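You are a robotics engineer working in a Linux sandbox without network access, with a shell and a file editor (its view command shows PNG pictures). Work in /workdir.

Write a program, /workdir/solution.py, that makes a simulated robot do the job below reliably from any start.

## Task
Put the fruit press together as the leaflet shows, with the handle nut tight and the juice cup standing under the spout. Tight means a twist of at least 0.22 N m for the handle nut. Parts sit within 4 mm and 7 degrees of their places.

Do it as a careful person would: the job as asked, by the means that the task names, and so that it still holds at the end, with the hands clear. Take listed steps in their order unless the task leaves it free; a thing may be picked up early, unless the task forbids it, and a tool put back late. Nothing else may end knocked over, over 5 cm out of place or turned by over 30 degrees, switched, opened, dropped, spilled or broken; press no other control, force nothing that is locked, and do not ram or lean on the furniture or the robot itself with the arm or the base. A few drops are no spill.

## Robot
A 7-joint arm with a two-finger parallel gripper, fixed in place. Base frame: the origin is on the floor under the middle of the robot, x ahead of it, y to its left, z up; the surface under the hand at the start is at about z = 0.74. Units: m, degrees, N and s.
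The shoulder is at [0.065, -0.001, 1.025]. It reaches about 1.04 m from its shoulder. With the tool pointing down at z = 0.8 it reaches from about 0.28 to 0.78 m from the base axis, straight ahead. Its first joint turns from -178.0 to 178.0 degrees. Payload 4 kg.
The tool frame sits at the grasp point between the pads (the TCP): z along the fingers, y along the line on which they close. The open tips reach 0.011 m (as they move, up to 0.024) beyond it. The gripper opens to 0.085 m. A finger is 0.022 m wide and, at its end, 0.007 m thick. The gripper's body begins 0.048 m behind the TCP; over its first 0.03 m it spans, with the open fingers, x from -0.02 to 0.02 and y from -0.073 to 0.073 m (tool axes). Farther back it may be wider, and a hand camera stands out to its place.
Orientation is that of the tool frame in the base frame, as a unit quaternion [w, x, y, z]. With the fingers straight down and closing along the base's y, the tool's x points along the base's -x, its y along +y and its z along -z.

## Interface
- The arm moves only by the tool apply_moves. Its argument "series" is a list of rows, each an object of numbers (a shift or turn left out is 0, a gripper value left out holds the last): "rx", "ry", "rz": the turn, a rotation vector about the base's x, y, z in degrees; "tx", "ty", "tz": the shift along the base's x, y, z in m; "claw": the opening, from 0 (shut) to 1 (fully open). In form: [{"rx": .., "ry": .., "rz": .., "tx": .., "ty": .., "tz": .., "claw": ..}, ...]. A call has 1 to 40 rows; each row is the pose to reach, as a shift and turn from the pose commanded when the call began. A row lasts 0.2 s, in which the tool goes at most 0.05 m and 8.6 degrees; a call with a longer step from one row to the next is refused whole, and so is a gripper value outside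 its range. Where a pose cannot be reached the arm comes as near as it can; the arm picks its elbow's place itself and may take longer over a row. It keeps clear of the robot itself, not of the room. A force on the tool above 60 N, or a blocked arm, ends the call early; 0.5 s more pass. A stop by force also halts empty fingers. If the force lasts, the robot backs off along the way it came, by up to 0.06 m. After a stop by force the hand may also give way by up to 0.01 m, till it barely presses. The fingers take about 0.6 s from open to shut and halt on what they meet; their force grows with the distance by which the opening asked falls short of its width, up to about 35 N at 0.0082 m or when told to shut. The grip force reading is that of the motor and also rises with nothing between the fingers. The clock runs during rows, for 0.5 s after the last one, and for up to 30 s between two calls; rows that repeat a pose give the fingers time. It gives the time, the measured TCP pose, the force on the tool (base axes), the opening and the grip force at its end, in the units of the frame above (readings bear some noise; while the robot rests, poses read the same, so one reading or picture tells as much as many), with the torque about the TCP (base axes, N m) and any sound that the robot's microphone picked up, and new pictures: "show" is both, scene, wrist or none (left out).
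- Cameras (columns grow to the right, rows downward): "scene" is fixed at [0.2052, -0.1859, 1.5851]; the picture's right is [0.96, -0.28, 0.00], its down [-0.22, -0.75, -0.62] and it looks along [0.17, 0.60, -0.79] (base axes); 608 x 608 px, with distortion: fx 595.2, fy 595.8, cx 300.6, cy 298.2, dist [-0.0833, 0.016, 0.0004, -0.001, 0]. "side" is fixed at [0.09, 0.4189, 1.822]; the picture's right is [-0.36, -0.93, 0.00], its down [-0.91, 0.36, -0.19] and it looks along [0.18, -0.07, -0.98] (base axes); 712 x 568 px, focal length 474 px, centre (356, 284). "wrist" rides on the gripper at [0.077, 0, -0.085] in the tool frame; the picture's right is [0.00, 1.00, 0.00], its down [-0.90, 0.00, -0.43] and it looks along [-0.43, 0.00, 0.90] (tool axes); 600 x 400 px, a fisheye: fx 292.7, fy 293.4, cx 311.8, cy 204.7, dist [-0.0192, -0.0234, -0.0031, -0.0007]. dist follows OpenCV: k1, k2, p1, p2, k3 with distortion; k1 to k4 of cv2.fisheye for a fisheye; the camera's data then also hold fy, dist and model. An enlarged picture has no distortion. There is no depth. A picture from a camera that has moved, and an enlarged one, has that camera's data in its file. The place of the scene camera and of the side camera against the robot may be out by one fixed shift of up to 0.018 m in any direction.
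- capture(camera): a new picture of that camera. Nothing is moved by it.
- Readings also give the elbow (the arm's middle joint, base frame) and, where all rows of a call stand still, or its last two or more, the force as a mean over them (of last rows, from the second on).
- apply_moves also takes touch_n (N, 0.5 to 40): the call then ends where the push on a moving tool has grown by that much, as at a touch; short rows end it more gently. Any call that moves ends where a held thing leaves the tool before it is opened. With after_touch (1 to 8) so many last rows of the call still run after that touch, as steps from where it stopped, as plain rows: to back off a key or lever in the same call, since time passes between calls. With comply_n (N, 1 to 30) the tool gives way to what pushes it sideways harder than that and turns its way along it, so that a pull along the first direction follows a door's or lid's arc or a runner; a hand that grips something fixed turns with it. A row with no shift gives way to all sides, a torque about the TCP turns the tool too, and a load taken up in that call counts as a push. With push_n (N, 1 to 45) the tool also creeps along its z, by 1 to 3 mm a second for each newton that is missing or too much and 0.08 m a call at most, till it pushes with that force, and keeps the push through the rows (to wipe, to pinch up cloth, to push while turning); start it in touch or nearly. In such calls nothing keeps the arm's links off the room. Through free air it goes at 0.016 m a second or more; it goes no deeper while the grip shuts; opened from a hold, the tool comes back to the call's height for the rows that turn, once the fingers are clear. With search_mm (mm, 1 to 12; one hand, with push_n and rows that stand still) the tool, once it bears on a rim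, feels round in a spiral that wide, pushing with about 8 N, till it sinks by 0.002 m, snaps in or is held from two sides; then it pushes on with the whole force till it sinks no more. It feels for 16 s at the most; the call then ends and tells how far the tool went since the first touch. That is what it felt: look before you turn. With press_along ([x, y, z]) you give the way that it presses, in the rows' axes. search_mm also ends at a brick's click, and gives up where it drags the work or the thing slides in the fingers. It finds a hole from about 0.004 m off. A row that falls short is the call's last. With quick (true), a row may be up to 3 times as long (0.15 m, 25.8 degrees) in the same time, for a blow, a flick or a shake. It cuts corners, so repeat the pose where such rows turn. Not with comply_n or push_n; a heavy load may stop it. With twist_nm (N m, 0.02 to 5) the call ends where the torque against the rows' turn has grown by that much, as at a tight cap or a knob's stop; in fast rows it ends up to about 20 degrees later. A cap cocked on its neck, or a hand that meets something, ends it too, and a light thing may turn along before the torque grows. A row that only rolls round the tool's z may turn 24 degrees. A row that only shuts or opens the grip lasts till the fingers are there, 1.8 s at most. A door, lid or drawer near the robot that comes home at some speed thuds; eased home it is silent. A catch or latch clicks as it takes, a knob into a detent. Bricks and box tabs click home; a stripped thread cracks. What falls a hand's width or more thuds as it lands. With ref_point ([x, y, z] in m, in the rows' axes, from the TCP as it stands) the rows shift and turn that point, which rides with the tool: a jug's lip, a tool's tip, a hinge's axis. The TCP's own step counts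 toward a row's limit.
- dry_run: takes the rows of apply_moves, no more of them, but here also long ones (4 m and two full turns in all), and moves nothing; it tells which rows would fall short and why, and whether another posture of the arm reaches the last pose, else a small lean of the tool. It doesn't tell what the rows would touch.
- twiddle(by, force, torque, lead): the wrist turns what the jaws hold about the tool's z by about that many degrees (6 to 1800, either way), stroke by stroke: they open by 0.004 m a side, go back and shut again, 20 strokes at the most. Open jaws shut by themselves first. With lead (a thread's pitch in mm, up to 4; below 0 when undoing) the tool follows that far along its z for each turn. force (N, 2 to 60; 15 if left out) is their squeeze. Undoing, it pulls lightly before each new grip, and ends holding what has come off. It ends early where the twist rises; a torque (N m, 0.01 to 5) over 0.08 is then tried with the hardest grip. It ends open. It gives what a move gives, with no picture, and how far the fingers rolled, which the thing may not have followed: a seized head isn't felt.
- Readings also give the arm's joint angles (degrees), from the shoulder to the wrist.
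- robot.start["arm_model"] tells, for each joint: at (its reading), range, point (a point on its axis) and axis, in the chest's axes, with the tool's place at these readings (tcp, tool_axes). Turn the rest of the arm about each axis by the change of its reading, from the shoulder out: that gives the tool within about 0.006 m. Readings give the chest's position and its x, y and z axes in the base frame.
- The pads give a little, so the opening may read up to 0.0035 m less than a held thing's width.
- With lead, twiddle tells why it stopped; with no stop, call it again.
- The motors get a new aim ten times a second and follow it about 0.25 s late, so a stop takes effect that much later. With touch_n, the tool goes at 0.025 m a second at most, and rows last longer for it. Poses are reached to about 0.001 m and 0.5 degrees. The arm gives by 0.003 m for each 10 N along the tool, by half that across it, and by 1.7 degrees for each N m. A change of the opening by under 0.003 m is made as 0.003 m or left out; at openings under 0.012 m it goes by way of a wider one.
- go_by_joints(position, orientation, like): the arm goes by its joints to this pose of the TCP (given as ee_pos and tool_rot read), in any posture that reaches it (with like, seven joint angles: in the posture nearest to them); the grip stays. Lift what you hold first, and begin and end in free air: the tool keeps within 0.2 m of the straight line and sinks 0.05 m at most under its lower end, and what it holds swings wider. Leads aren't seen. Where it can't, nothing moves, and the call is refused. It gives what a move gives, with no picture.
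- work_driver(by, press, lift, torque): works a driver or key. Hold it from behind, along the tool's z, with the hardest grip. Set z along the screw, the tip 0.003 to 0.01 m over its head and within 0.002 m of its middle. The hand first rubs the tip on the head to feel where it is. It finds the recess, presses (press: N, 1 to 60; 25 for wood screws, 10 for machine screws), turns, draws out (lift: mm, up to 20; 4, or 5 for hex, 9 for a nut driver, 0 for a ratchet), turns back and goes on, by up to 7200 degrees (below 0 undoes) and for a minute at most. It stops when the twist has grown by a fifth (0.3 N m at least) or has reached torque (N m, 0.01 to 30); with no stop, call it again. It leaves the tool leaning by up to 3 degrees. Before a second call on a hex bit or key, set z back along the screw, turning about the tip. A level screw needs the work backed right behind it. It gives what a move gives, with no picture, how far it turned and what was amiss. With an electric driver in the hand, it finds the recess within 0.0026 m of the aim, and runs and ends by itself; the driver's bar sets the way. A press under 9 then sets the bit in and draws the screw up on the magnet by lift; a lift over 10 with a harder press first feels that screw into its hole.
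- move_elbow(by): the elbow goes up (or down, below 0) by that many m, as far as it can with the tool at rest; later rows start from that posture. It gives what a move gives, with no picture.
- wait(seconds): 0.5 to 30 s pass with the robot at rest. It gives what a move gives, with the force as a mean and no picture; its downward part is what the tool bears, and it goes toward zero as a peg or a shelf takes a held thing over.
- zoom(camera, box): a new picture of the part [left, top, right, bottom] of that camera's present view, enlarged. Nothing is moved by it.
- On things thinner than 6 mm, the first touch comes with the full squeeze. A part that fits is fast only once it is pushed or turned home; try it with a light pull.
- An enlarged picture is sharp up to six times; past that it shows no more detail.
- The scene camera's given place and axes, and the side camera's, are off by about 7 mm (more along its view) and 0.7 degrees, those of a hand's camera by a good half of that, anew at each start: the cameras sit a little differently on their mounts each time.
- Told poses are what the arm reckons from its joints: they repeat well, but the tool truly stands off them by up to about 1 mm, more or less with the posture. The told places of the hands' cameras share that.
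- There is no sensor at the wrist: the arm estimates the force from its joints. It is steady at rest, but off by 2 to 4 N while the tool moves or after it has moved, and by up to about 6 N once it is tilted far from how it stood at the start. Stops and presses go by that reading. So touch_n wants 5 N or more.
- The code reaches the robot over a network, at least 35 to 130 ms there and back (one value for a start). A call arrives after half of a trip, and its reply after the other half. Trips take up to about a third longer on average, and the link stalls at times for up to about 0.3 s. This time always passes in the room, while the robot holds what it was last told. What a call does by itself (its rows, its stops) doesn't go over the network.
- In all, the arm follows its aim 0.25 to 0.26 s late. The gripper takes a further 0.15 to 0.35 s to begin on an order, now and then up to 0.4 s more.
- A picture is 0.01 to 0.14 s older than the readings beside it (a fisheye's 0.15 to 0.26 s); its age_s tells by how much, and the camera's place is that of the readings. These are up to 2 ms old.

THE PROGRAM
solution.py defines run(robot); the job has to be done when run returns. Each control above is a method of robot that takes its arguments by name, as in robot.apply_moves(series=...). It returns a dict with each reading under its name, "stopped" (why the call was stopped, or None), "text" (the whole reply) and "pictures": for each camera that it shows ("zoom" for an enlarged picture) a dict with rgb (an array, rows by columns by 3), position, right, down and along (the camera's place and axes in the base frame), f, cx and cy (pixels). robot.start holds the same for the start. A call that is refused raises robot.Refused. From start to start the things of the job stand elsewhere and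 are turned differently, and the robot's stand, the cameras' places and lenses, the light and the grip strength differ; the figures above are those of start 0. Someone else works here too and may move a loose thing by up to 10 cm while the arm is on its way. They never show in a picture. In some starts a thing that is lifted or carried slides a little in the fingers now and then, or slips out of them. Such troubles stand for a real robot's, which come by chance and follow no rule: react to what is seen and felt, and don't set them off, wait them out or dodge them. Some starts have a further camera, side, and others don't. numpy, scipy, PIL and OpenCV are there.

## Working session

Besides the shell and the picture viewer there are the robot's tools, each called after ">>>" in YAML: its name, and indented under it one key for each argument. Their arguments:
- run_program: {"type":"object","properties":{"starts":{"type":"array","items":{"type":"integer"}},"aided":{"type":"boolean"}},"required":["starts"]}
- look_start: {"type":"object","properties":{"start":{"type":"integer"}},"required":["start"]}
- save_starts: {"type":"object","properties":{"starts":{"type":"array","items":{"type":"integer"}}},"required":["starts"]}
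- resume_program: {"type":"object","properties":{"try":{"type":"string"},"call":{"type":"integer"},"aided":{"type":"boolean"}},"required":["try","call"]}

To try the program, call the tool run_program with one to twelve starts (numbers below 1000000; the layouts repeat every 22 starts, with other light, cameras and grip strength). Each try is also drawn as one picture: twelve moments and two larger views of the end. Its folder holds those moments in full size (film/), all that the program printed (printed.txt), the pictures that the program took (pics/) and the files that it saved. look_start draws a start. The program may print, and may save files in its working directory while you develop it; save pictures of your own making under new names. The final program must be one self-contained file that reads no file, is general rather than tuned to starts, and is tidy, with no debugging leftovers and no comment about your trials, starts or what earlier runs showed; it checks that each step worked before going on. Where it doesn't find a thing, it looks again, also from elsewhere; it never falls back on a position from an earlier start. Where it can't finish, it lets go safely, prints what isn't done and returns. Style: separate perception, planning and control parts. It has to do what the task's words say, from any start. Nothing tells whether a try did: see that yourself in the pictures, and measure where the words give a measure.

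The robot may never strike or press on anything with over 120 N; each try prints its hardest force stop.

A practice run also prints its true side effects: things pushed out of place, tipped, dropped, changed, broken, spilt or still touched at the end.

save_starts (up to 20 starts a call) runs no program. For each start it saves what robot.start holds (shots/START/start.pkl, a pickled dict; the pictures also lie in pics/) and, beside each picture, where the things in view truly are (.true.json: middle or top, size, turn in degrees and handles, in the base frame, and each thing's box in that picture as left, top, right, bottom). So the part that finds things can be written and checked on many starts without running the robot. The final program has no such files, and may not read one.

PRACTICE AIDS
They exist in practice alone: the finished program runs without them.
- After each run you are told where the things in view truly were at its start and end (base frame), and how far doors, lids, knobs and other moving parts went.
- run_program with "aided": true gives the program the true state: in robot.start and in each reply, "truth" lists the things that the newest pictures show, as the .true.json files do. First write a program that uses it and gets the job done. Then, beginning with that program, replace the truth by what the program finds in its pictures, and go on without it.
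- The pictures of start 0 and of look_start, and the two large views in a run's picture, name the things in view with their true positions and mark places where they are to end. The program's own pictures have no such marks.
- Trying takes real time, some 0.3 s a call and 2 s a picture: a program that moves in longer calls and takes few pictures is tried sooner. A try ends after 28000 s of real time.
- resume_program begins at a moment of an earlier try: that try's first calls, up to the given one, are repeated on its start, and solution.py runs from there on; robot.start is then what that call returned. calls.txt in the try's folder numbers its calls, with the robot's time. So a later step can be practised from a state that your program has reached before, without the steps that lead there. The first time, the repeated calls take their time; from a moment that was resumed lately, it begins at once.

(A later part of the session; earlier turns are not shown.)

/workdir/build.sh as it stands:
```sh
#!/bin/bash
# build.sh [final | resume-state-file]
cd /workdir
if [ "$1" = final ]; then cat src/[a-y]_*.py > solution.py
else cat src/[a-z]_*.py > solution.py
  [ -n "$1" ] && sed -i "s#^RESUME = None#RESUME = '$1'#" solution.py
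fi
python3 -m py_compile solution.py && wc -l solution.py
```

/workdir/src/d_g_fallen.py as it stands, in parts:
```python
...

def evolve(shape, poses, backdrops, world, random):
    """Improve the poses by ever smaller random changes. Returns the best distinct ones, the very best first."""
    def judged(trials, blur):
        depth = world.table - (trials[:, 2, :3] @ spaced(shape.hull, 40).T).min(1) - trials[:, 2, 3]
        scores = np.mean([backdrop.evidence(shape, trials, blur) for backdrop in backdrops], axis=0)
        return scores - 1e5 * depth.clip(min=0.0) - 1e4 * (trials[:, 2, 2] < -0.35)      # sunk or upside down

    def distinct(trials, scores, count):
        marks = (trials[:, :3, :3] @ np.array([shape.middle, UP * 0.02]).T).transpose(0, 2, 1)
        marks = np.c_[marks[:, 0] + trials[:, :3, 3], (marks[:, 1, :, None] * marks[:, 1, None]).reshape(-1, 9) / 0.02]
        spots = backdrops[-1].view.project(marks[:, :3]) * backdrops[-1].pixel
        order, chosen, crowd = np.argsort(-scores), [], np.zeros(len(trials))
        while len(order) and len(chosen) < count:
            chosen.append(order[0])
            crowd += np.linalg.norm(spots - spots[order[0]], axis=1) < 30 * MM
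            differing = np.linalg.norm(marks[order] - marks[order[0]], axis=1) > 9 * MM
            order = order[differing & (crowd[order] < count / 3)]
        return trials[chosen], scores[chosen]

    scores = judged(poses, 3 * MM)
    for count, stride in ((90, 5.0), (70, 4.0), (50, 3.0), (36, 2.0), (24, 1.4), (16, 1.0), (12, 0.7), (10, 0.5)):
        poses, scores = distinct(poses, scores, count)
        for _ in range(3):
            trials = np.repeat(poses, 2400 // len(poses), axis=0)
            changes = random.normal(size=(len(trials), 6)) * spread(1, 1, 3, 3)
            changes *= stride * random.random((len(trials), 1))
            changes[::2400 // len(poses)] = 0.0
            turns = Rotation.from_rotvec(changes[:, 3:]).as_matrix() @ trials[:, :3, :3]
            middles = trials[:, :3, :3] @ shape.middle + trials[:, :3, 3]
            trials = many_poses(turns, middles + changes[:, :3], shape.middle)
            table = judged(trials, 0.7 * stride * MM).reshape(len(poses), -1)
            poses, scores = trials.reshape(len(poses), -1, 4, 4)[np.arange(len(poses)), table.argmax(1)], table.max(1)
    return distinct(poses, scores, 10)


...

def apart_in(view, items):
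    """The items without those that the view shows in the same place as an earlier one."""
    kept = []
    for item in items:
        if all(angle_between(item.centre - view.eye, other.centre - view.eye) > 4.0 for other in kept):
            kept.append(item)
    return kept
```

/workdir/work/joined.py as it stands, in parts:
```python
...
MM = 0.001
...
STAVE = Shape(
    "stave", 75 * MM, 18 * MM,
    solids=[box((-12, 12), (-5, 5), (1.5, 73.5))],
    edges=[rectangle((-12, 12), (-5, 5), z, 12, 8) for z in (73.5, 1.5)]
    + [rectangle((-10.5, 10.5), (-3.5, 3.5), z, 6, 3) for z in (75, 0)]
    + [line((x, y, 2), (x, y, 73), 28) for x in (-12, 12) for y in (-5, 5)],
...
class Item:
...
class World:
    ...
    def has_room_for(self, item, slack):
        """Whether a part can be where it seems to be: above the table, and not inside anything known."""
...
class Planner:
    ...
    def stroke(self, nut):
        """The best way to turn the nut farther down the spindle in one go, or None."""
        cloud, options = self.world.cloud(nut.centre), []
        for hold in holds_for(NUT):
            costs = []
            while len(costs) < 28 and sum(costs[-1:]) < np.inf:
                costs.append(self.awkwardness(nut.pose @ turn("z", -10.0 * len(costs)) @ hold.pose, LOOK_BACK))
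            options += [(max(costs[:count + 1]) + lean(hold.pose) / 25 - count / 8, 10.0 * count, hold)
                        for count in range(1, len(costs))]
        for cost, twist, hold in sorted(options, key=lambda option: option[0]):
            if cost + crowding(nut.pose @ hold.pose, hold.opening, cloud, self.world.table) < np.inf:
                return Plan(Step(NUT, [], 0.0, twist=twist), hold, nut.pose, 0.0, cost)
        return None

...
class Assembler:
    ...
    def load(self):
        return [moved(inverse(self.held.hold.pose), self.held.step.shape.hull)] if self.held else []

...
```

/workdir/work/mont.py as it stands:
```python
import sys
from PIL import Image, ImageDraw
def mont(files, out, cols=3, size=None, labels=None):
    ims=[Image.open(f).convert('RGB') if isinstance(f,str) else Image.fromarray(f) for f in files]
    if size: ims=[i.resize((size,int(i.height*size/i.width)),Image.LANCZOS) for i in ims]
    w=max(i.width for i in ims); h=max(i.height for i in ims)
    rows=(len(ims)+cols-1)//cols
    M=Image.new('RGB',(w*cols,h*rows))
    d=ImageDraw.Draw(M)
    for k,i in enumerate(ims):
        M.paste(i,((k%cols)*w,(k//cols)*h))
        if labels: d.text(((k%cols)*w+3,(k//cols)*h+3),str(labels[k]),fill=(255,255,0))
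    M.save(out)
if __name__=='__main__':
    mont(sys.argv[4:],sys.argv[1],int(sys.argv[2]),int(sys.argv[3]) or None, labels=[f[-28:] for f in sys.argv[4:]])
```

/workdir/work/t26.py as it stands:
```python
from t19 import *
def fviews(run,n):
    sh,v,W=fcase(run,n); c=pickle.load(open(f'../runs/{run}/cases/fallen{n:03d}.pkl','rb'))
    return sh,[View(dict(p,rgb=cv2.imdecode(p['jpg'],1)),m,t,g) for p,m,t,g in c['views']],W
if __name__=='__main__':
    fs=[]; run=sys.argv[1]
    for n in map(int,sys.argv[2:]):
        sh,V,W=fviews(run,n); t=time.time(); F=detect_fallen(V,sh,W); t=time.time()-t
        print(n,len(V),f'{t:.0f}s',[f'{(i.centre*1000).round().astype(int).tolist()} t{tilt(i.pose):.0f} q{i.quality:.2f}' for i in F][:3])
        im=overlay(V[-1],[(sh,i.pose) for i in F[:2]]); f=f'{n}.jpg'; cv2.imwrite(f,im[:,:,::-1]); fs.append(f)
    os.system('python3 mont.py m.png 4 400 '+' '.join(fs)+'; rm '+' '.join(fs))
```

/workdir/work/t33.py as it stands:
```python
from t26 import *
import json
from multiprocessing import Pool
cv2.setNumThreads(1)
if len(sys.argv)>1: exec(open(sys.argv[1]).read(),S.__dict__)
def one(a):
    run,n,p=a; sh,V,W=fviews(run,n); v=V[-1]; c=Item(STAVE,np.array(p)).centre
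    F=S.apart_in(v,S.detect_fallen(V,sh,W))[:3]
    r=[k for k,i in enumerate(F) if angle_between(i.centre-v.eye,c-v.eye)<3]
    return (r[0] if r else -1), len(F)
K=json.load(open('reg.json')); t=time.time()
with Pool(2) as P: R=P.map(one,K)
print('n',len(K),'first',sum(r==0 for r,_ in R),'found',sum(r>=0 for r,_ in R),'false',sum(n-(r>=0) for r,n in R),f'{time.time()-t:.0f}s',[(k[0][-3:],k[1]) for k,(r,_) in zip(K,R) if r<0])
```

View /workdir/work/m.png

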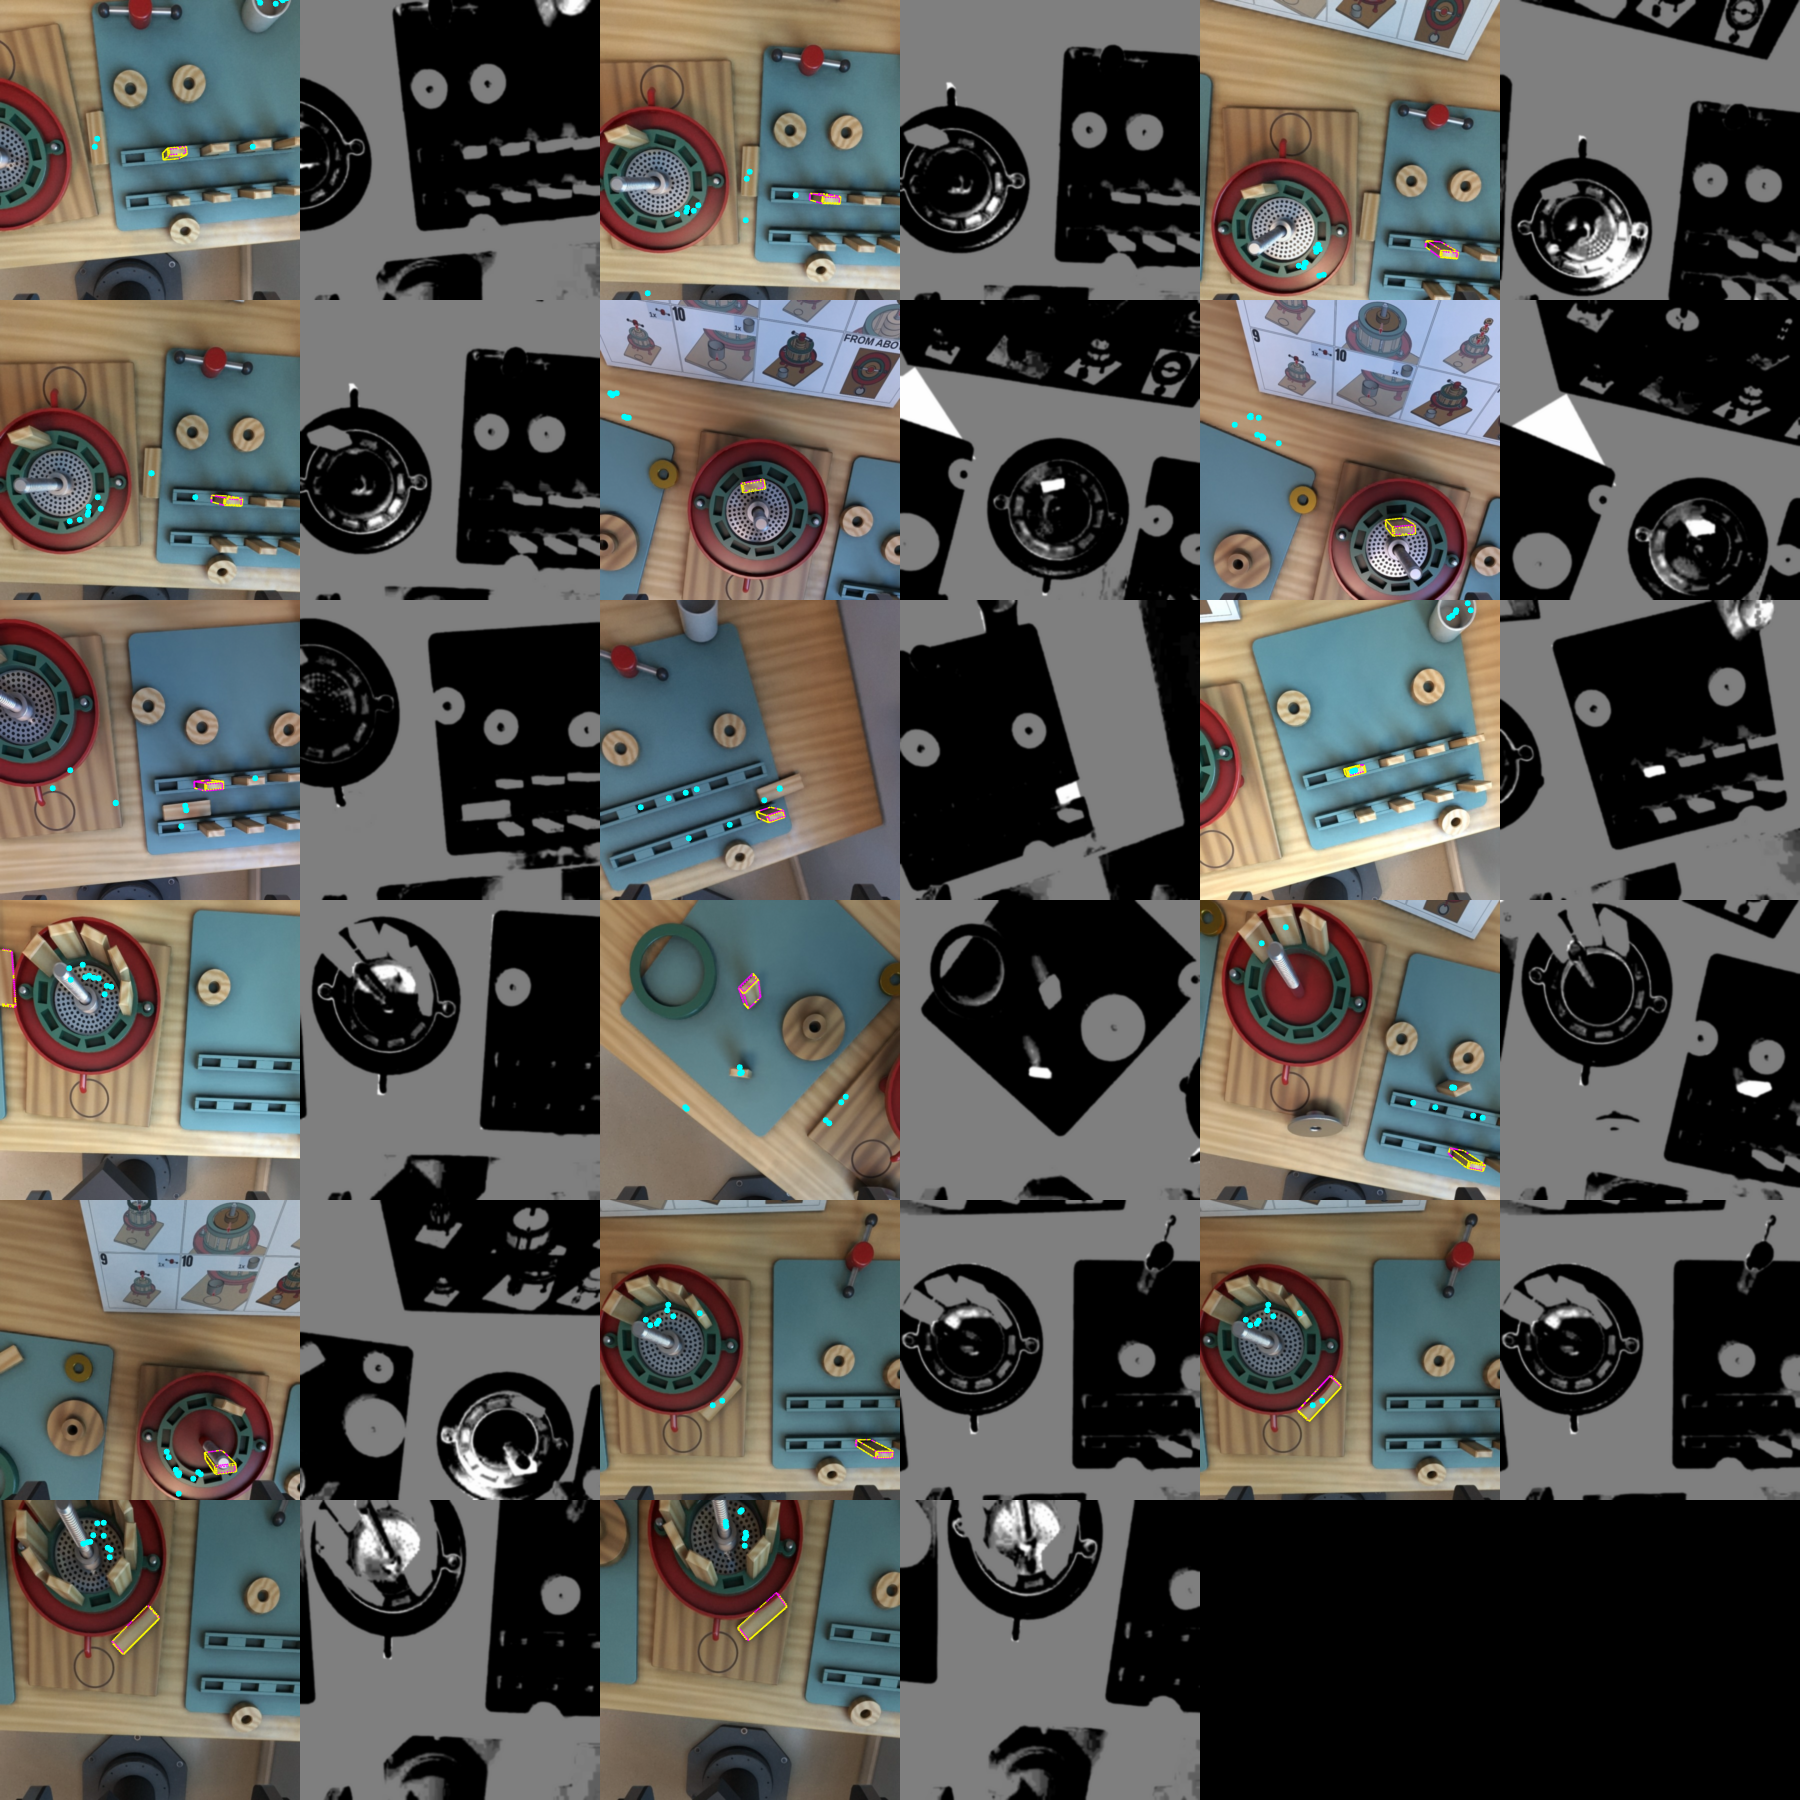

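```bash
cd /workdir/work; python3 - <<'E'
from t26 import *
import json
K=json.load(open('reg.json')); keep=[]
for run,n,p in K:
    sh,V,W=fviews(run,n)
    if W.has_room_for(Item(STAVE,np.array(p)),6*MM): keep.append((run,n,p))
json.dump(keep,open('reg.json','w')); print(len(keep))
src=open('../src/d_g_fallen.py').read()
a=src[src.index('def evolve'):src.index('def apart_in')]
open('v1.py','w').write(a.replace('< 30 * MM','< 55 * MM').replace('count / 3','count / 5').replace('(16, 1.0), (12, 0.7), (10, 0.5)','(20, 1.0), (15, 0.7), (15, 0.5)').replace('scores, 10)','scores, 10)'))
open('v2.py','w').write(a.replace('< 30 * MM','< 40 * MM').replace('count / 3','count / 8').replace('(16, 1.0), (12, 0.7), (10, 0.5)','(24, 1.0), (16, 0.7), (16, 0.5)').replace('scores, 10)','scores, 12)'))
E
export OMP_NUM_THREADS=1 OPENBLAS_NUM_THREADS=1; python3 t33.py v1.py; python3 t33.py v2.py
```

```text
80
n 80 first 71 found 78 false 82 213s [('t76', 9), ('t80', 163)]
n 80 first 72 found 77 false 87 233s [('t76', 9), ('t76', 25), ('t80', 163)]
```

```bash
cd /workdir; sed -i 's/axis=1) < 30 \* MM$/axis=1) < 55 * MM/; s#count / 3)#count / 5)#; s/(16, 1.0), (12, 0.7), (10, 0.5)/(20, 1.0), (15, 0.7), (15, 0.5)/' src/d_g_fallen.py; grep -n "55 \* MM\|count / 5\|(20, 1.0)" src/d_g_fallen.py; ./build.sh /workdir/runs/028_start103/state11.pkl; for s in 92 94; do grep -n -B14 -A3 "lowered False" runs/028_start$s/log.txt | cut -c1-200 | head -70; done
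```

```text
137:            crowd += np.linalg.norm(spots - spots[order[0]], axis=1) < 55 * MM
139:            order = order[differing & (crowd[order] < count / 5)]
143:    for count, stride in ((90, 5.0), (70, 4.0), (50, 3.0), (36, 2.0), (24, 1.4), (20, 1.0), (15, 0.7), (15, 0.5)):
2380 solution.py
84-[282|c119] STEP 5 stave
85-[286|c121]   v036 rerefit stave [438.7 176.3 749.8] y134.9 t0.2 s0.89/0.89 n92 d[1.7, -1.2, 3.8] r[0.2, -0.1, -1.2]
86-[289|c123]   v037 rerefit stave [438.6 175.9 749.2] y135.0 t0.1 s0.81/0.81 n93 d[-0.2, -0.2, -0.6] r[-0.0, -0.1, 0.1]
87-[289|c123]   plan L10+ w10 dep7 d0 c1.5 tw 0.0 q [58, 30, 35, 112, -11, 40, -64]
88-[294|c125]   gripped gap 9.9 force 35.9 F[1.0, 0.1, 2.2]
89-[302|c128]   v038 held stave [427.4 371.0 965.5] y-100.6 t0.4 s0.82/0.82 n66 d[-0.1, 0.1, 0.5] r[0.5, 0.0, 0.1]
90-[302|c129]   v039 refit_press ring [385.7 425.9 812.3] y133.4 t0.1 s0.78/0.78 n284 d[-0.1, -0.3, 0.6] r[-0.1, 0.0, -0.0]
91-[306|c131]   v040 held stave [437.4 416.3 837.4] y-100.6 t0.2 s0.79/0.79 n54 d[0.0, 0.1, -0.1] r[0.4, 0.0, 0.0]
92-[306|c132]   v041 refit_press ring [385.9 426.2 812.6] y133.4 t0.0 s0.81/0.81 n142 d[0.2, 0.4, 0.9] r[-0.0, -0.0, 0.0]
93-[306|c132]     seen e[0.3, 0.4, 21.7] r[0.1, -0.1, -0.1]
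94-[306|c132]   place L10+ w10 dep7 d0 c1.5 q [51, 33, 11, 84, -14, 56, 44]
95-[306|c132]     pre  e[0.3, 0.4, 21.7] r[0.1, -0.1, -0.1]
96-[306|c133]   ! apply_moves {'touch_n': 16.0} contact_force: [1.5, 0.2, -1.7] | finger_gap: 0.0099 | joint angles: [50.9, 34.0, 10.1, 84.8, -13.9, 53.6, 44.0] | stopped in row 15: the force on the t
97-[311|c133]     post e[-0.6, 0.9, 10.9] r[0.2, 0.1, -0.2] True
98:[311|c133]   lowered False h 10.9 F[1.5, 0.2, -1.7]
99-[315|c136]   v042 held stave [425.8 371.1 966.5] y-100.6 t0.7 s0.80/0.80 n68 d[-0.0, 0.1, -0.0] r[0.8, -0.2, 0.1]
100-[315|c137]   v043 refit_press ring [385.5 426.1 812.1] y133.4 t0.1 s0.76/0.76 n291 d[-0.4, -0.1, 0.4] r[-0.1, 0.0, 0.0]
101-[319|c139]   v044 held stave [436.7 416.7 837.4] y-100.5 t0.1 s0.75/0.75 n54 d[0.1, 0.1, -0.2] r[0.7, 0.0, 0.1]
77-[276|c111]   confirm True [473.1 279.2 744.6] y113.1 t0.7 -> [473.8 278.9 748.4] y113.9 t0.2 q0.88
78-[291|c113]   v033 rerefit stave [473.5 279.2 750.1] y113.6 t0.1 s0.85/0.85 n93 d[-0.3, 0.4, 1.6] r[-0.0, -0.1, -0.3]
79-[294|c115]   v034 rerefit stave [473.5 279.1 749.2] y113.7 t0.1 s0.87/0.87 n122 d[-0.1, -0.1, -0.9] r[-0.0, -0.1, 0.1]
80-[294|c115]   plan L10+ w10 dep7 d0 c1.6 tw 0.0 q [32, 36, 7, 94, -18, 52, 99]
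81-[298|c117]   gripped gap 10.1 force 35.1 F[0.3, 0.1, -0.2]
82-[306|c120]   v035 held stave [334.6 498.8 965.9] y17.3 t0.9 s0.80/0.80 n77 d[-0.0, 0.6, 0.3] r[0.9, 0.1, -0.9]
83-[306|c121]   v036 refit_press ring [393.5 461.4 812.9] y-37.8 t0.0 s0.80/0.80 n314 d[0.3, -0.0, 0.6] r[0.0, 0.0, -0.0]
84-[310|c123]   v037 held stave [379.9 512.0 838.1] y16.2 t0.4 s0.78/0.78 n58 d[0.3, 0.6, -0.4] r[0.8, 0.2, -0.8]
85-[310|c124]   v038 refit_press ring [393.5 461.5 812.5] y-37.8 t0.1 s0.80/0.80 n192 d[0.0, 0.0, 0.3] r[0.1, -0.1, -0.0]
86-[310|c124]     seen e[0.6, 0.4, 22.1] r[0.2, -0.2, 0.1]
87-[310|c124]   place L10+ w10 dep7 d0 c1.6 q [77, 42, 28, 71, -13, 64, -36]
88-[310|c124]     pre  e[0.6, 0.4, 22.1] r[0.2, -0.2, 0.1]
89-[310|c125]   ! apply_moves {'touch_n': 16.0} contact_force: [0.0, 0.2, -0.6] | finger_gap: 0.0101 | joint angles: [76.5, 42.4, 27.8, 72.1, -13.0, 62.2, -35.5] | stopped in row 15: the force on the 
90-[315|c125]     post e[0.3, 1.1, 11.1] r[0.2, 0.0, 0.3] True
91:[315|c125]   lowered False h 11.1 F[0.0, 0.2, -0.6]
92-[319|c128]   v039 held stave [334.4 498.7 967.5] y15.0 t1.7 s0.82/0.82 n78 d[0.1, 0.4, -0.3] r[-0.5, -0.3, -0.2]
93-[319|c129]   v040 refit_press ring [393.4 461.2 812.8] y-37.8 t0.0 s0.80/0.80 n316 d[-0.2, -0.3, 0.5] r[-0.0, 0.0, -0.0]
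94-[323|c131]   v041 held stave [380.0 511.9 835.7] y16.1 t0.6 s0.79/0.79 n56 d[-0.2, 0.4, 2.2] r[-0.1, 0.2, -0.3]
--
134-[403|c173] STEP 7 stave
135-[409|c175]   v058 rerefit stave [478.5 138.1 749.4] y135.1 t0.1 s0.87/0.87 n93 d[-0.5, -0.7, 1.2] r[0.0, -0.1, 0.1]
136-[412|c177]   v059 rerefit stave [478.2 137.9 749.2] y135.2 t0.2 s0.80/0.80 n121 d[-0.5, -0.1, -0.2] r[0.0, -0.2, 0.1]
137-[412|c177]   plan L10+ w10 dep7 d0 c1.4 tw 0.0 q [60, 36, 50, 110, -27, 44, -42]
138-[416|c179]   gripped gap 10.1 force 34.9 F[2.2, 0.0, -0.3]
139-[424|c182]   v060 held stave [407.4 392.7 966.0] y-128.8 t0.3 s0.85/0.85 n79 d[-0.2, 0.3, 0.4] r[-0.3, -0.1, 0.7]
140-[424|c183]   v061 refit_press ring [393.6 461.2 813.2] y-37.9 t0.1 s0.79/0.79 n196 d[0.1, -0.2, 1.0] r[-0.0, -0.0, -0.0]
141-[427|c185]   v062 held stave [435.4 429.2 838.0] y-127.8 t0.3 s0.79/0.79 n68 d[0.0, 0.3, -0.0] r[-0.3, 0.0, 0.7]
142-[427|c186]   v063 refit_press ring [393.7 461.0 812.7] y-38.0 t0.1 s0.81/0.81 n89 d[0.1, -0.1, 0.4] r[-0.1, 0.0, -0.1]
143-[427|c186]     seen e[-0.5, 0.4, 22.2] r[0.2, 0.3, 0.2]
144-[427|c186]   place L10+ w10 dep7 d0 c1.4 q [65, 35, 28, 84, -21, 56, 21]
145-[427|c186]     pre  e[-0.5, 0.4, 22.2] r[0.2, 0.3, 0.2]
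146-[427|c187]   ! apply_moves {'touch_n': 16.0} contact_force: [1.3, 0.3, -0.7] | finger_gap: 0.0101 | joint angles: [64.5, 35.7, 27.0, 84.6, -21.2, 54.3, 20.8] | stopped in row 15: the force on the 
147-[432|c187]     post e[-0.9, 0.2, 11.6] r[0.1, 0.1, 0.2] True
148:[432|c187]   lowered False h 11.6 F[1.3, 0.3, -0.7]
149-[436|c190]   v064 held stave [405.4 391.1 966.9] y-127.9 t1.4 s0.87/0.87 n76 d[0.1, 0.4, -0.3] r[-0.0, -1.3, 0.3]
150-[436|c191]   v065 refit_press ring [393.2 460.8 813.3] y-38.1 t0.1 s0.78/0.78 n204 d[-0.5, -0.1, 1.0] r[-0.0, -0.0, -0.1]
151-[440|c193]   v066 held stave [434.6 428.5 837.9] y-128.2 t0.2 s0.79/0.79 n66 d[-0.0, 0.4, 0.0] r[-0.0, 0.0, 0.3]
152-[440|c194]   v067 refit_press ring [393.6 460.7 813.0] y-38.1 t0.2 s0.80/0.80 n88 d[0.2, -0.2, 0.7] r[0.1, -0.1, 0.0]
153-[440|c194]     seen e[-0.1, 0.1, 21.9] r[0.0, 0.0, -0.2]
154-[440|c194]   place L11+ w10 dep7 d0 c1.4 q [65, 34, 27, 86, -21, 53, 20]
155-[440|c194]     pre  e[-0.1, 0.1, 21.9] r[0.0, 0.0, -0.2]
156-[440|c195]   ! apply_moves {'touch_n': 16.0} contact_force: [0.4, -0.1, 0.0] | finger_gap: 0.0101 | joint angles: [64.5, 34.7, 26.3, 86.7, -20.9, 51.8, 19.9] | stopped in row 14: the force on the 
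157-[444|c195]     post e[0.1, 0.2, 11.3] r[-0.0, -0.2, -0.1] True
158:[444|c195]   lowered False h 11.3 F[0.4, -0.1, 0.0]
159-[444|c196]   ! apply_moves {'push_n': 10.0, 'search_mm': 3.0, 'press_along': [0.0, 0.0, -1.0]} contact_force: [1.0, 2.3, 7.9] | mean force: [0.23, -0.65, 7.25] | finger_gap: 0.0101 | joint angles:
160-[462|c196]   worked True h -1.4 e[-2.2, 1.4, -1.4] r[-0.4, 0.6, -0.2]
161-[467|c200]   v068 inspect stave [434.6 430.6 816.4] y-127.5 t0.1 s0.72/0.72 n76 d[0.4, 2.3, 0.3] r[-0.2, 0.2, 0.6]
--
177-[502|c218] STEP 9 stave
178-[509|c220]   v076 rerefit stave [517.1 99.0 750.0] y135.8 t0.2 s0.80/0.80 n90 d[-1.5, 2.6, 5.6] r[-0.2, 0.1, 0.5]
179-[512|c222]   v077 rerefit stave [517.2 98.8 748.9] y135.3 t0.1 s0.82/0.82 n122 d[-0.1, -0.4, -1.2] r[-0.0, -0.1, -0.5]
180-[512|c222]   plan L10+ w10 dep7 d0 c1.4 tw 0.0 q [51, 38, 50, 106, -28, 45, -34]
181-[516|c224]   gripped gap 10.1 force 35.0 F[-0.4, -1.1, -0.1]
182-[523|c227]   v078 held stave [363.9 400.5 967.0] y-162.2 t0.6 s0.76/0.76 n79 d[-0.2, 0.7, -0.2] r[1.2, -0.0, -1.2]
183-[523|c228]   v079 refit_press ring [393.5 462.2 813.4] y-37.7 t0.0 s0.64/0.64 n197 d[0.4, -0.6, 1.1] r[0.0, 0.0, -0.1]
184-[527|c230]   v080 held stave [408.7 412.8 837.8] y-164.2 t0.2 s0.80/0.80 n64 d[0.0, 0.6, 0.1] r[1.0, -0.1, -1.0]
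185-[527|c231]   v081 refit_press ring [393.6 461.9 812.5] y-37.9 t0.1 s0.61/0.61 n87 d[0.1, -0.3, 0.3] r[-0.1, -0.0, -0.2]
186-[527|c231]     seen e[-0.9, -0.6, 22.2] r[-0.2, 0.2, -0.1]
187-[527|c231]   place L10+ w10 dep7 d0 c1.4 q [77, 35, 38, 88, -18, 56, -22]
188-[527|c231]     pre  e[-0.9, -0.6, 22.2] r[-0.2, 0.2, -0.1]
189-[527|c232]   ! apply_moves {'touch_n': 16.0} contact_force: [0.6, -0.9, 0.9] | finger_gap: 0.0101 | joint angles: [77.1, 35.7, 37.7, 88.6, -18.2, 54.8, -22.0] | stopped in row 14: the force on the
190-[531|c232]     post e[0.0, -0.1, 11.7] r[-0.1, 0.1, -0.1] True
191:[531|c232]   lowered False h 11.7 F[0.6, -0.9, 0.9]
192-[535|c235]   v082 held stave [362.8 402.3 966.2] y-164.4 t0.5 s0.80/0.80 n77 d[0.0, 0.5, 0.0] r[0.9, -0.2, -0.8]
193-[535|c236]   v083 refit_press ring [393.3 462.4 812.2] y-37.7 t0.1 s0.69/0.69 n166 d[-0.3, 0.7, -0.1] r[-0.1, 0.0, 0.1]
194-[539|c238]   v084 held stave [408.3 412.5 837.4] y-164.0 t0.3 s0.82/0.82 n65 d[0.0, 0.5, -0.0] r[0.8, -0.0, -0.7]
```

>>> resume_program:
  try: "028_start103"
  call: 262

```text
start 103: the program ran to its end; ended at 1867 s after 405 calls; force stops 0; side effects: none; picture: runs/029_start103/film.png
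truly, at the start (base frame, m): press base middle [0.39, 0.46, 0.839], turned -48.0 degrees; socket ring middle [0.146, 0.819, 0.756], turned -136.0 degrees; top hoop middle [0.078, 0.651, 0.756], turned 135.0 degrees; stave middle [0.435, 0.251, 0.785], turned -45.0 degrees; stave middle [0.474, 0.212, 0.785], turned -45.0 degrees; stave middle [0.513, 0.173, 0.785], turned -45.0 degrees; stave middle [0.552, 0.134, 0.785], turned -45.0 degrees; stave middle [0.59, 0.095, 0.785], turned -45.0 degrees; stave middle [0.481, 0.297, 0.785], turned -45.0 degrees; stave middle [0.52, 0.258, 0.785], turned -45.0 degrees; stave middle [0.559, 0.219, 0.785], turned -45.0 degrees; stave middle [0.598, 0.18, 0.785], turned -45.0 degrees; stave middle [0.636, 0.141, 0.785], turned -45.0 degrees; drain disc middle [0.144, 0.486, 0.76], turned 138.0 degrees; pressing plate middle [0.293, 0.624, 0.762], turned -159.0 degrees; spacer block middle [0.569, 0.301, 0.756], turned 63.0 degrees
truly, at the end (base frame, m): press base middle [0.39, 0.46, 0.839], turned -48.0 degrees; socket ring middle [0.415, 0.483, 0.82], turned 133.0 degrees; top hoop middle [0.415, 0.484, 0.884], turned 103.0 degrees; stave middle [0.462, 0.505, 0.852], turned 115.0 degrees; stave middle [0.466, 0.473, 0.852], turned 79.0 degrees; stave middle [0.38, 0.522, 0.852], turned 43.0 degrees; stave middle [0.364, 0.493, 0.852], turned 79.0 degrees; stave middle [0.368, 0.461, 0.852], turned 113.0 degrees; stave middle [0.441, 0.528, 0.852], turned -29.0 degrees; stave middle [0.41, 0.535, 0.852], turned 9.0 degrees; stave middle [0.39, 0.438, 0.852], turned -29.0 degrees; stave middle [0.45, 0.445, 0.852], turned 43.0 degrees; stave middle [0.421, 0.431, 0.852], turned 7.0 degrees; drain disc middle [0.415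, 0.483, 0.824], turned 154.0 degrees; pressing plate middle [0.416, 0.482, 0.85], turned -144.0 degrees; spacer block middle [0.415, 0.483, 0.872], turned 45.0 degrees
Trying again: the washer slipped out of the hand.
The press is assembled, the handle nut is tight and the cup stands under the spout.
```

```bash
cd /workdir; cp -r src src_bak6; cd work; python3 mont.py m.png 4 450 $(for s in 89 92 93 94 96 97 99 100 101 104 106; do ls ../runs/028_start$s/pics/*_zoom.png | tail -1; done) $(ls ../runs/029_start103/pics/*_zoom.png | tail -1); for r in ../runs/028_start* ../runs/029_start103; do echo "$(basename $r) $(grep 'inspect cup' $r/log.txt | tail -1 | cut -c1-150)"; done
```

```text
028_start100 [1227|c549]   v171 inspect cup [313.3 368.7 754.7] y-22.1 t0.3 s0.97/0.97 n149 d[-0.5, 1.0, 0.4] r[0.0, -0.2, -0.0]
028_start101 [1234|c546]   v173 inspect cup [217.6 415.2 754.4] y13.1 t0.2 s0.98/0.98 n148 d[0.4, -0.2, 0.3] r[-0.1, -0.1, 0.0]
028_start103 
028_start104 [1328|c555]   v174 inspect cup [275.5 356.0 755.6] y18.1 t0.3 s0.95/0.95 n147 d[0.1, -0.0, 0.5] r[-0.0, -0.2, 0.0]
028_start106 [1460|c607]   v189 inspect cup [171.1 378.0 754.7] y37.9 t0.1 s0.97/0.97 n147 d[-0.4, -0.7, 0.4] r[0.2, 0.0, -0.0]
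028_start89 [1321|c565]   v177 inspect cup [255.2 455.5 755.4] y144.3 t0.2 s0.97/0.97 n148 d[0.3, -0.4, 0.5] r[0.0, -0.1, 0.0]
028_start92 [1244|c558]   v174 inspect cup [289.7 335.8 754.5] y19.2 t0.1 s0.96/0.96 n147 d[0.2, 0.6, 0.3] r[0.1, 0.2, -0.0]
028_start93 [1258|c550]   v172 inspect cup [264.9 425.1 755.4] y5.2 t0.2 s0.95/0.95 n147 d[-0.2, -0.2, 0.2] r[0.1, -0.2, 0.0]
028_start94 [1324|c587]   v187 inspect cup [311.9 358.5 755.3] y43.2 t0.1 s0.96/0.96 n148 d[0.6, 0.9, 0.7] r[0.1, 0.1, 0.0]
028_start96 [1308|c571]   v178 inspect cup [301.7 365.4 754.7] y20.6 t0.2 s0.96/0.96 n147 d[-0.1, -0.7, 0.6] r[-0.0, 0.0, -0.0]
028_start97 [1268|c555]   v172 inspect cup [294.6 269.2 755.1] y21.3 t0.1 s0.97/0.97 n147 d[0.5, -0.4, 0.5] r[0.0, -0.1, 0.0]
028_start99 [1261|c555]   v173 inspect cup [258.9 310.7 754.0] y-36.3 t0.2 s0.98/0.98 n147 d[0.2, -0.2, 1.0] r[-0.0, -0.2, -0.0]
029_start103 [1864|c666]   v112 inspect cup [317.2 393.4 755.8] y15.5 t0.3 s0.97/0.97 n149 d[0.0, -0.4, 1.3] r[-0.3, 0.2, 0.0]
```

View /workdir/work/m.png

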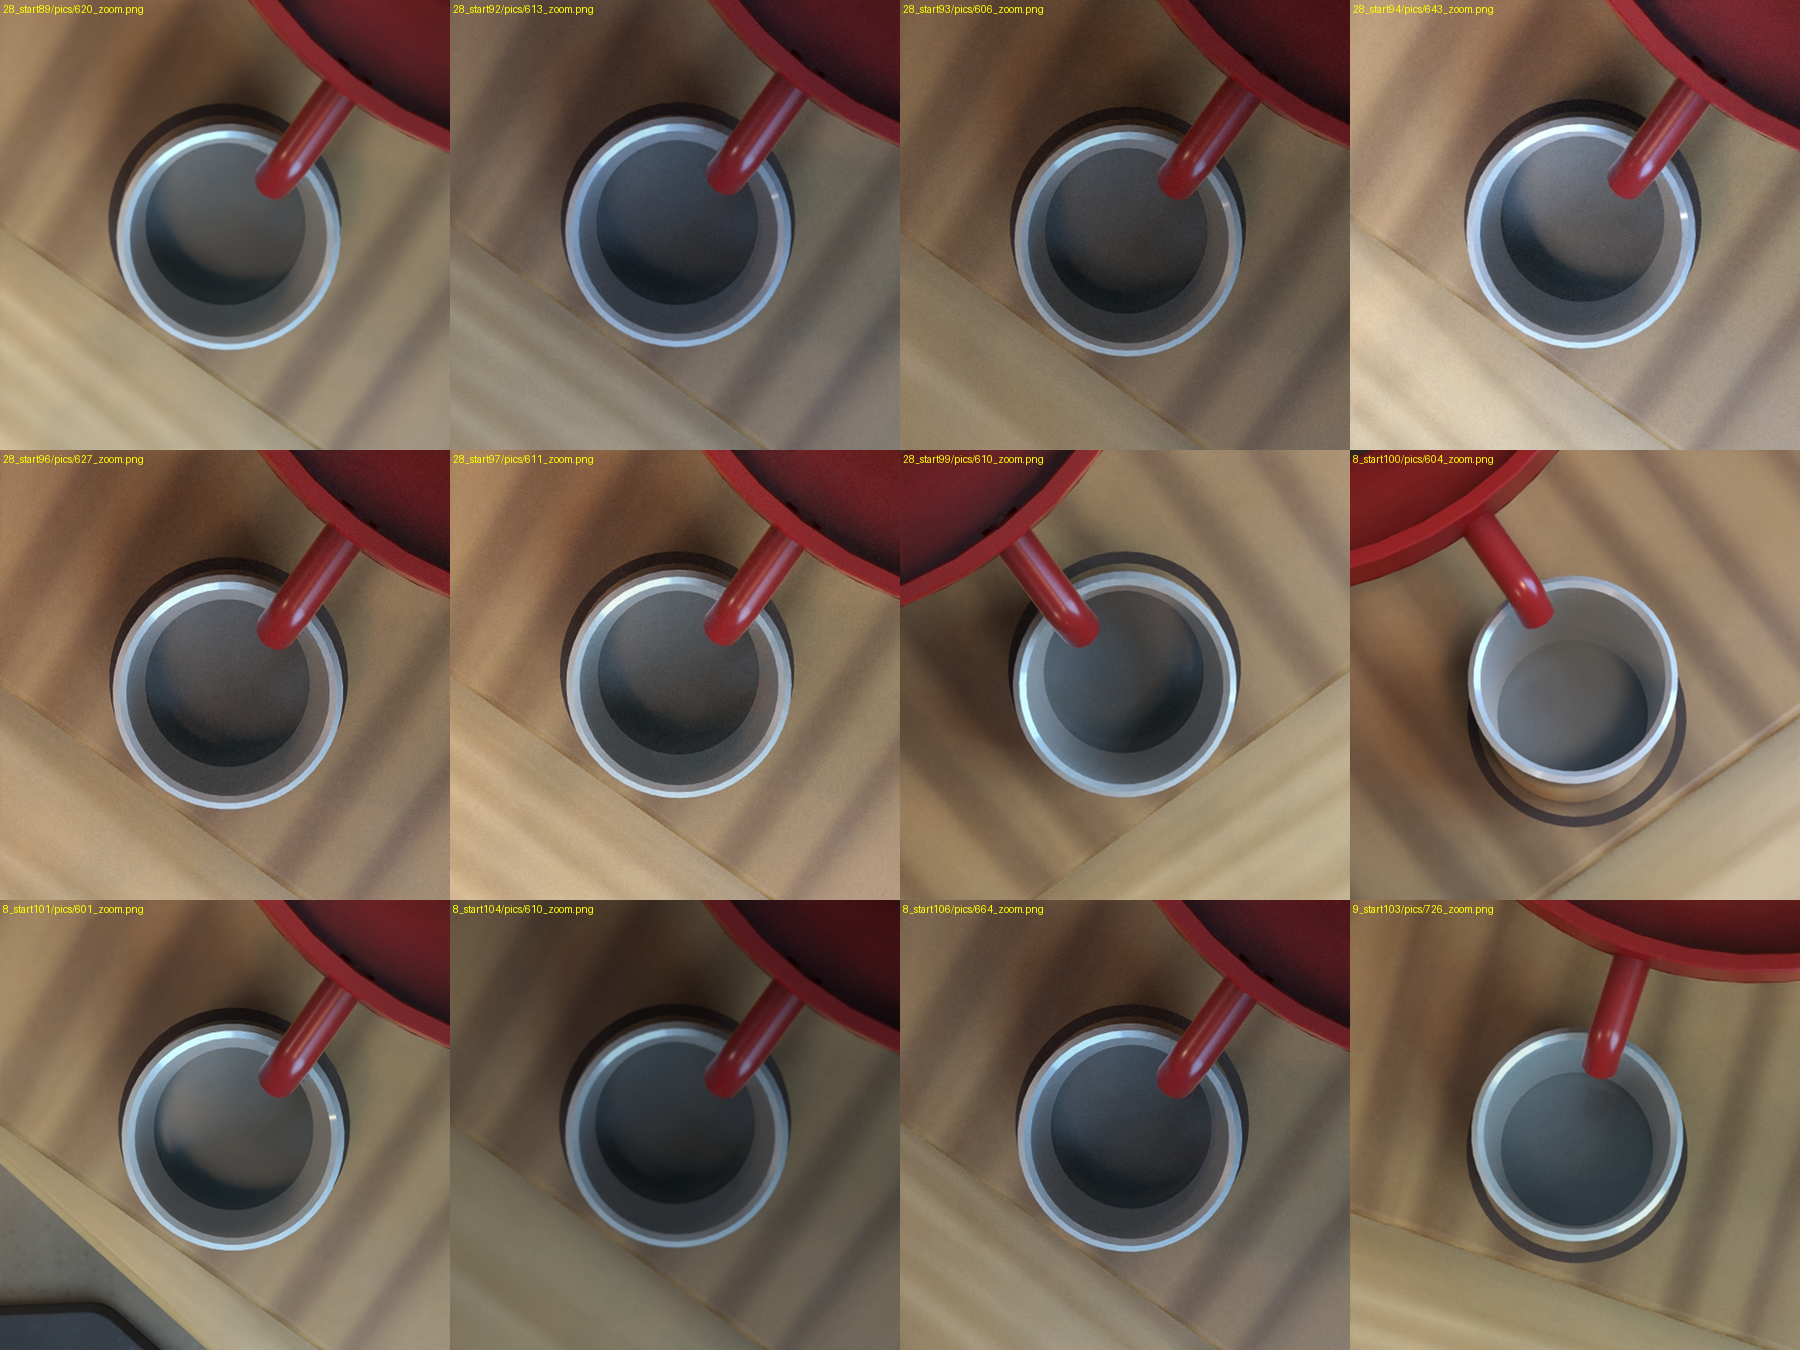

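```bash
cd /workdir; for s in 89 97; do grep -E "wound|twist_nm" runs/028_start$s/log.txt | tail -6 | cut -c1-330; echo; done; ./build.sh; grep -n "^RESUME" solution.py
```

```text
[1158|c501]   wound 180.0 False left 0.4 yaw -78 F[-0.4, -0.3, 2.4] M[0.21, -0.1, -0.11] q[76, 50, 33, 52, -24, 84, -98] gap 30.4
[1198|c514]   wound 180.0 False left -0.5 yaw 102 F[-0.4, -2.7, 5.4] M[0.36, -0.29, 0.16] q[77, 50, 37, 52, -28, 84, -96] gap 30.4
[1222|c526]   ! apply_moves {'twist_nm': 0.8} contact_force: [0.8, -0.5, 1.1] | finger_gap: 0.0304 | joint angles: [71.6, 48.5, 22.2, 52.0, -16.6, 82.2, -12.1] | stopped in row 38: the torque grew by the amount asked; the commanded pose is now the measured one
[1233|c526]   wound 180.0 True left -0.9 yaw 12 F[0.8, -0.5, 1.1] M[0.25, 0.02, -0.24] q[72, 48, 22, 52, -17, 82, -12] gap 30.4
[1252|c537]   ! apply_moves {'twist_nm': 0.8} contact_force: [-1.5, -0.2, 0.4] | finger_gap: 0.0304 | joint angles: [72.2, 48.4, 23.6, 52.3, -17.5, 82.1, -12.8] | stopped in row 31: the torque grew by the amount asked; the commanded pose is now the measured one
[1259|c537]   wound 160.0 True left -0.9 yaw 10 F[-1.5, -0.2, 0.4] M[0.11, -0.28, -0.18] q[72, 48, 24, 52, -18, 82, -13] gap 30.4

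[1112|c492]   wound 180.0 False left 0.6 yaw 88 F[-3.4, -0.9, 7.4] M[-0.13, 0.17, 0.13] q[71, 32, 36, 87, -20, 68, -93] gap 30.4
[1152|c505]   wound 180.0 False left -0.0 yaw -93 F[-4.0, -0.2, 6.1] M[-0.17, 0.02, 0.01] q[73, 33, 41, 87, -23, 69, -91] gap 30.4
[1184|c518]   ! apply_moves {'twist_nm': 0.8} contact_force: [-0.5, 2.7, 0.1] | finger_gap: 0.0304 | joint angles: [73.1, 33.0, 40.9, 87.3, -22.5, 68.2, -73.5] | stopped in row 26: the torque grew by the amount asked; the commanded pose is now the measured one
[1192|c518]   wound 180.0 True left -1.1 yaw 104 F[-0.5, 2.7, 0.1] M[-0.21, 0.01, 0.05] q[73, 33, 41, 87, -22, 68, -74] gap 30.4
[1217|c530]   ! apply_moves {'twist_nm': 0.8} contact_force: [-0.4, 0.6, 0.1] | finger_gap: 0.0304 | joint angles: [49.2, 29.1, 1.9, 86.2, -0.9, 64.7, 87.8] | stopped in row 18: the torque grew by the amount asked; the commanded pose is now the measured one
[1224|c530]   wound 260.0 True left -0.9 yaw 136 F[-0.4, 0.6, 0.1] M[-0.04, -0.19, 0.18] q[49, 29, 2, 86, -1, 65, 88] gap 30.4

2380 solution.py
2252:RESUME = None
```

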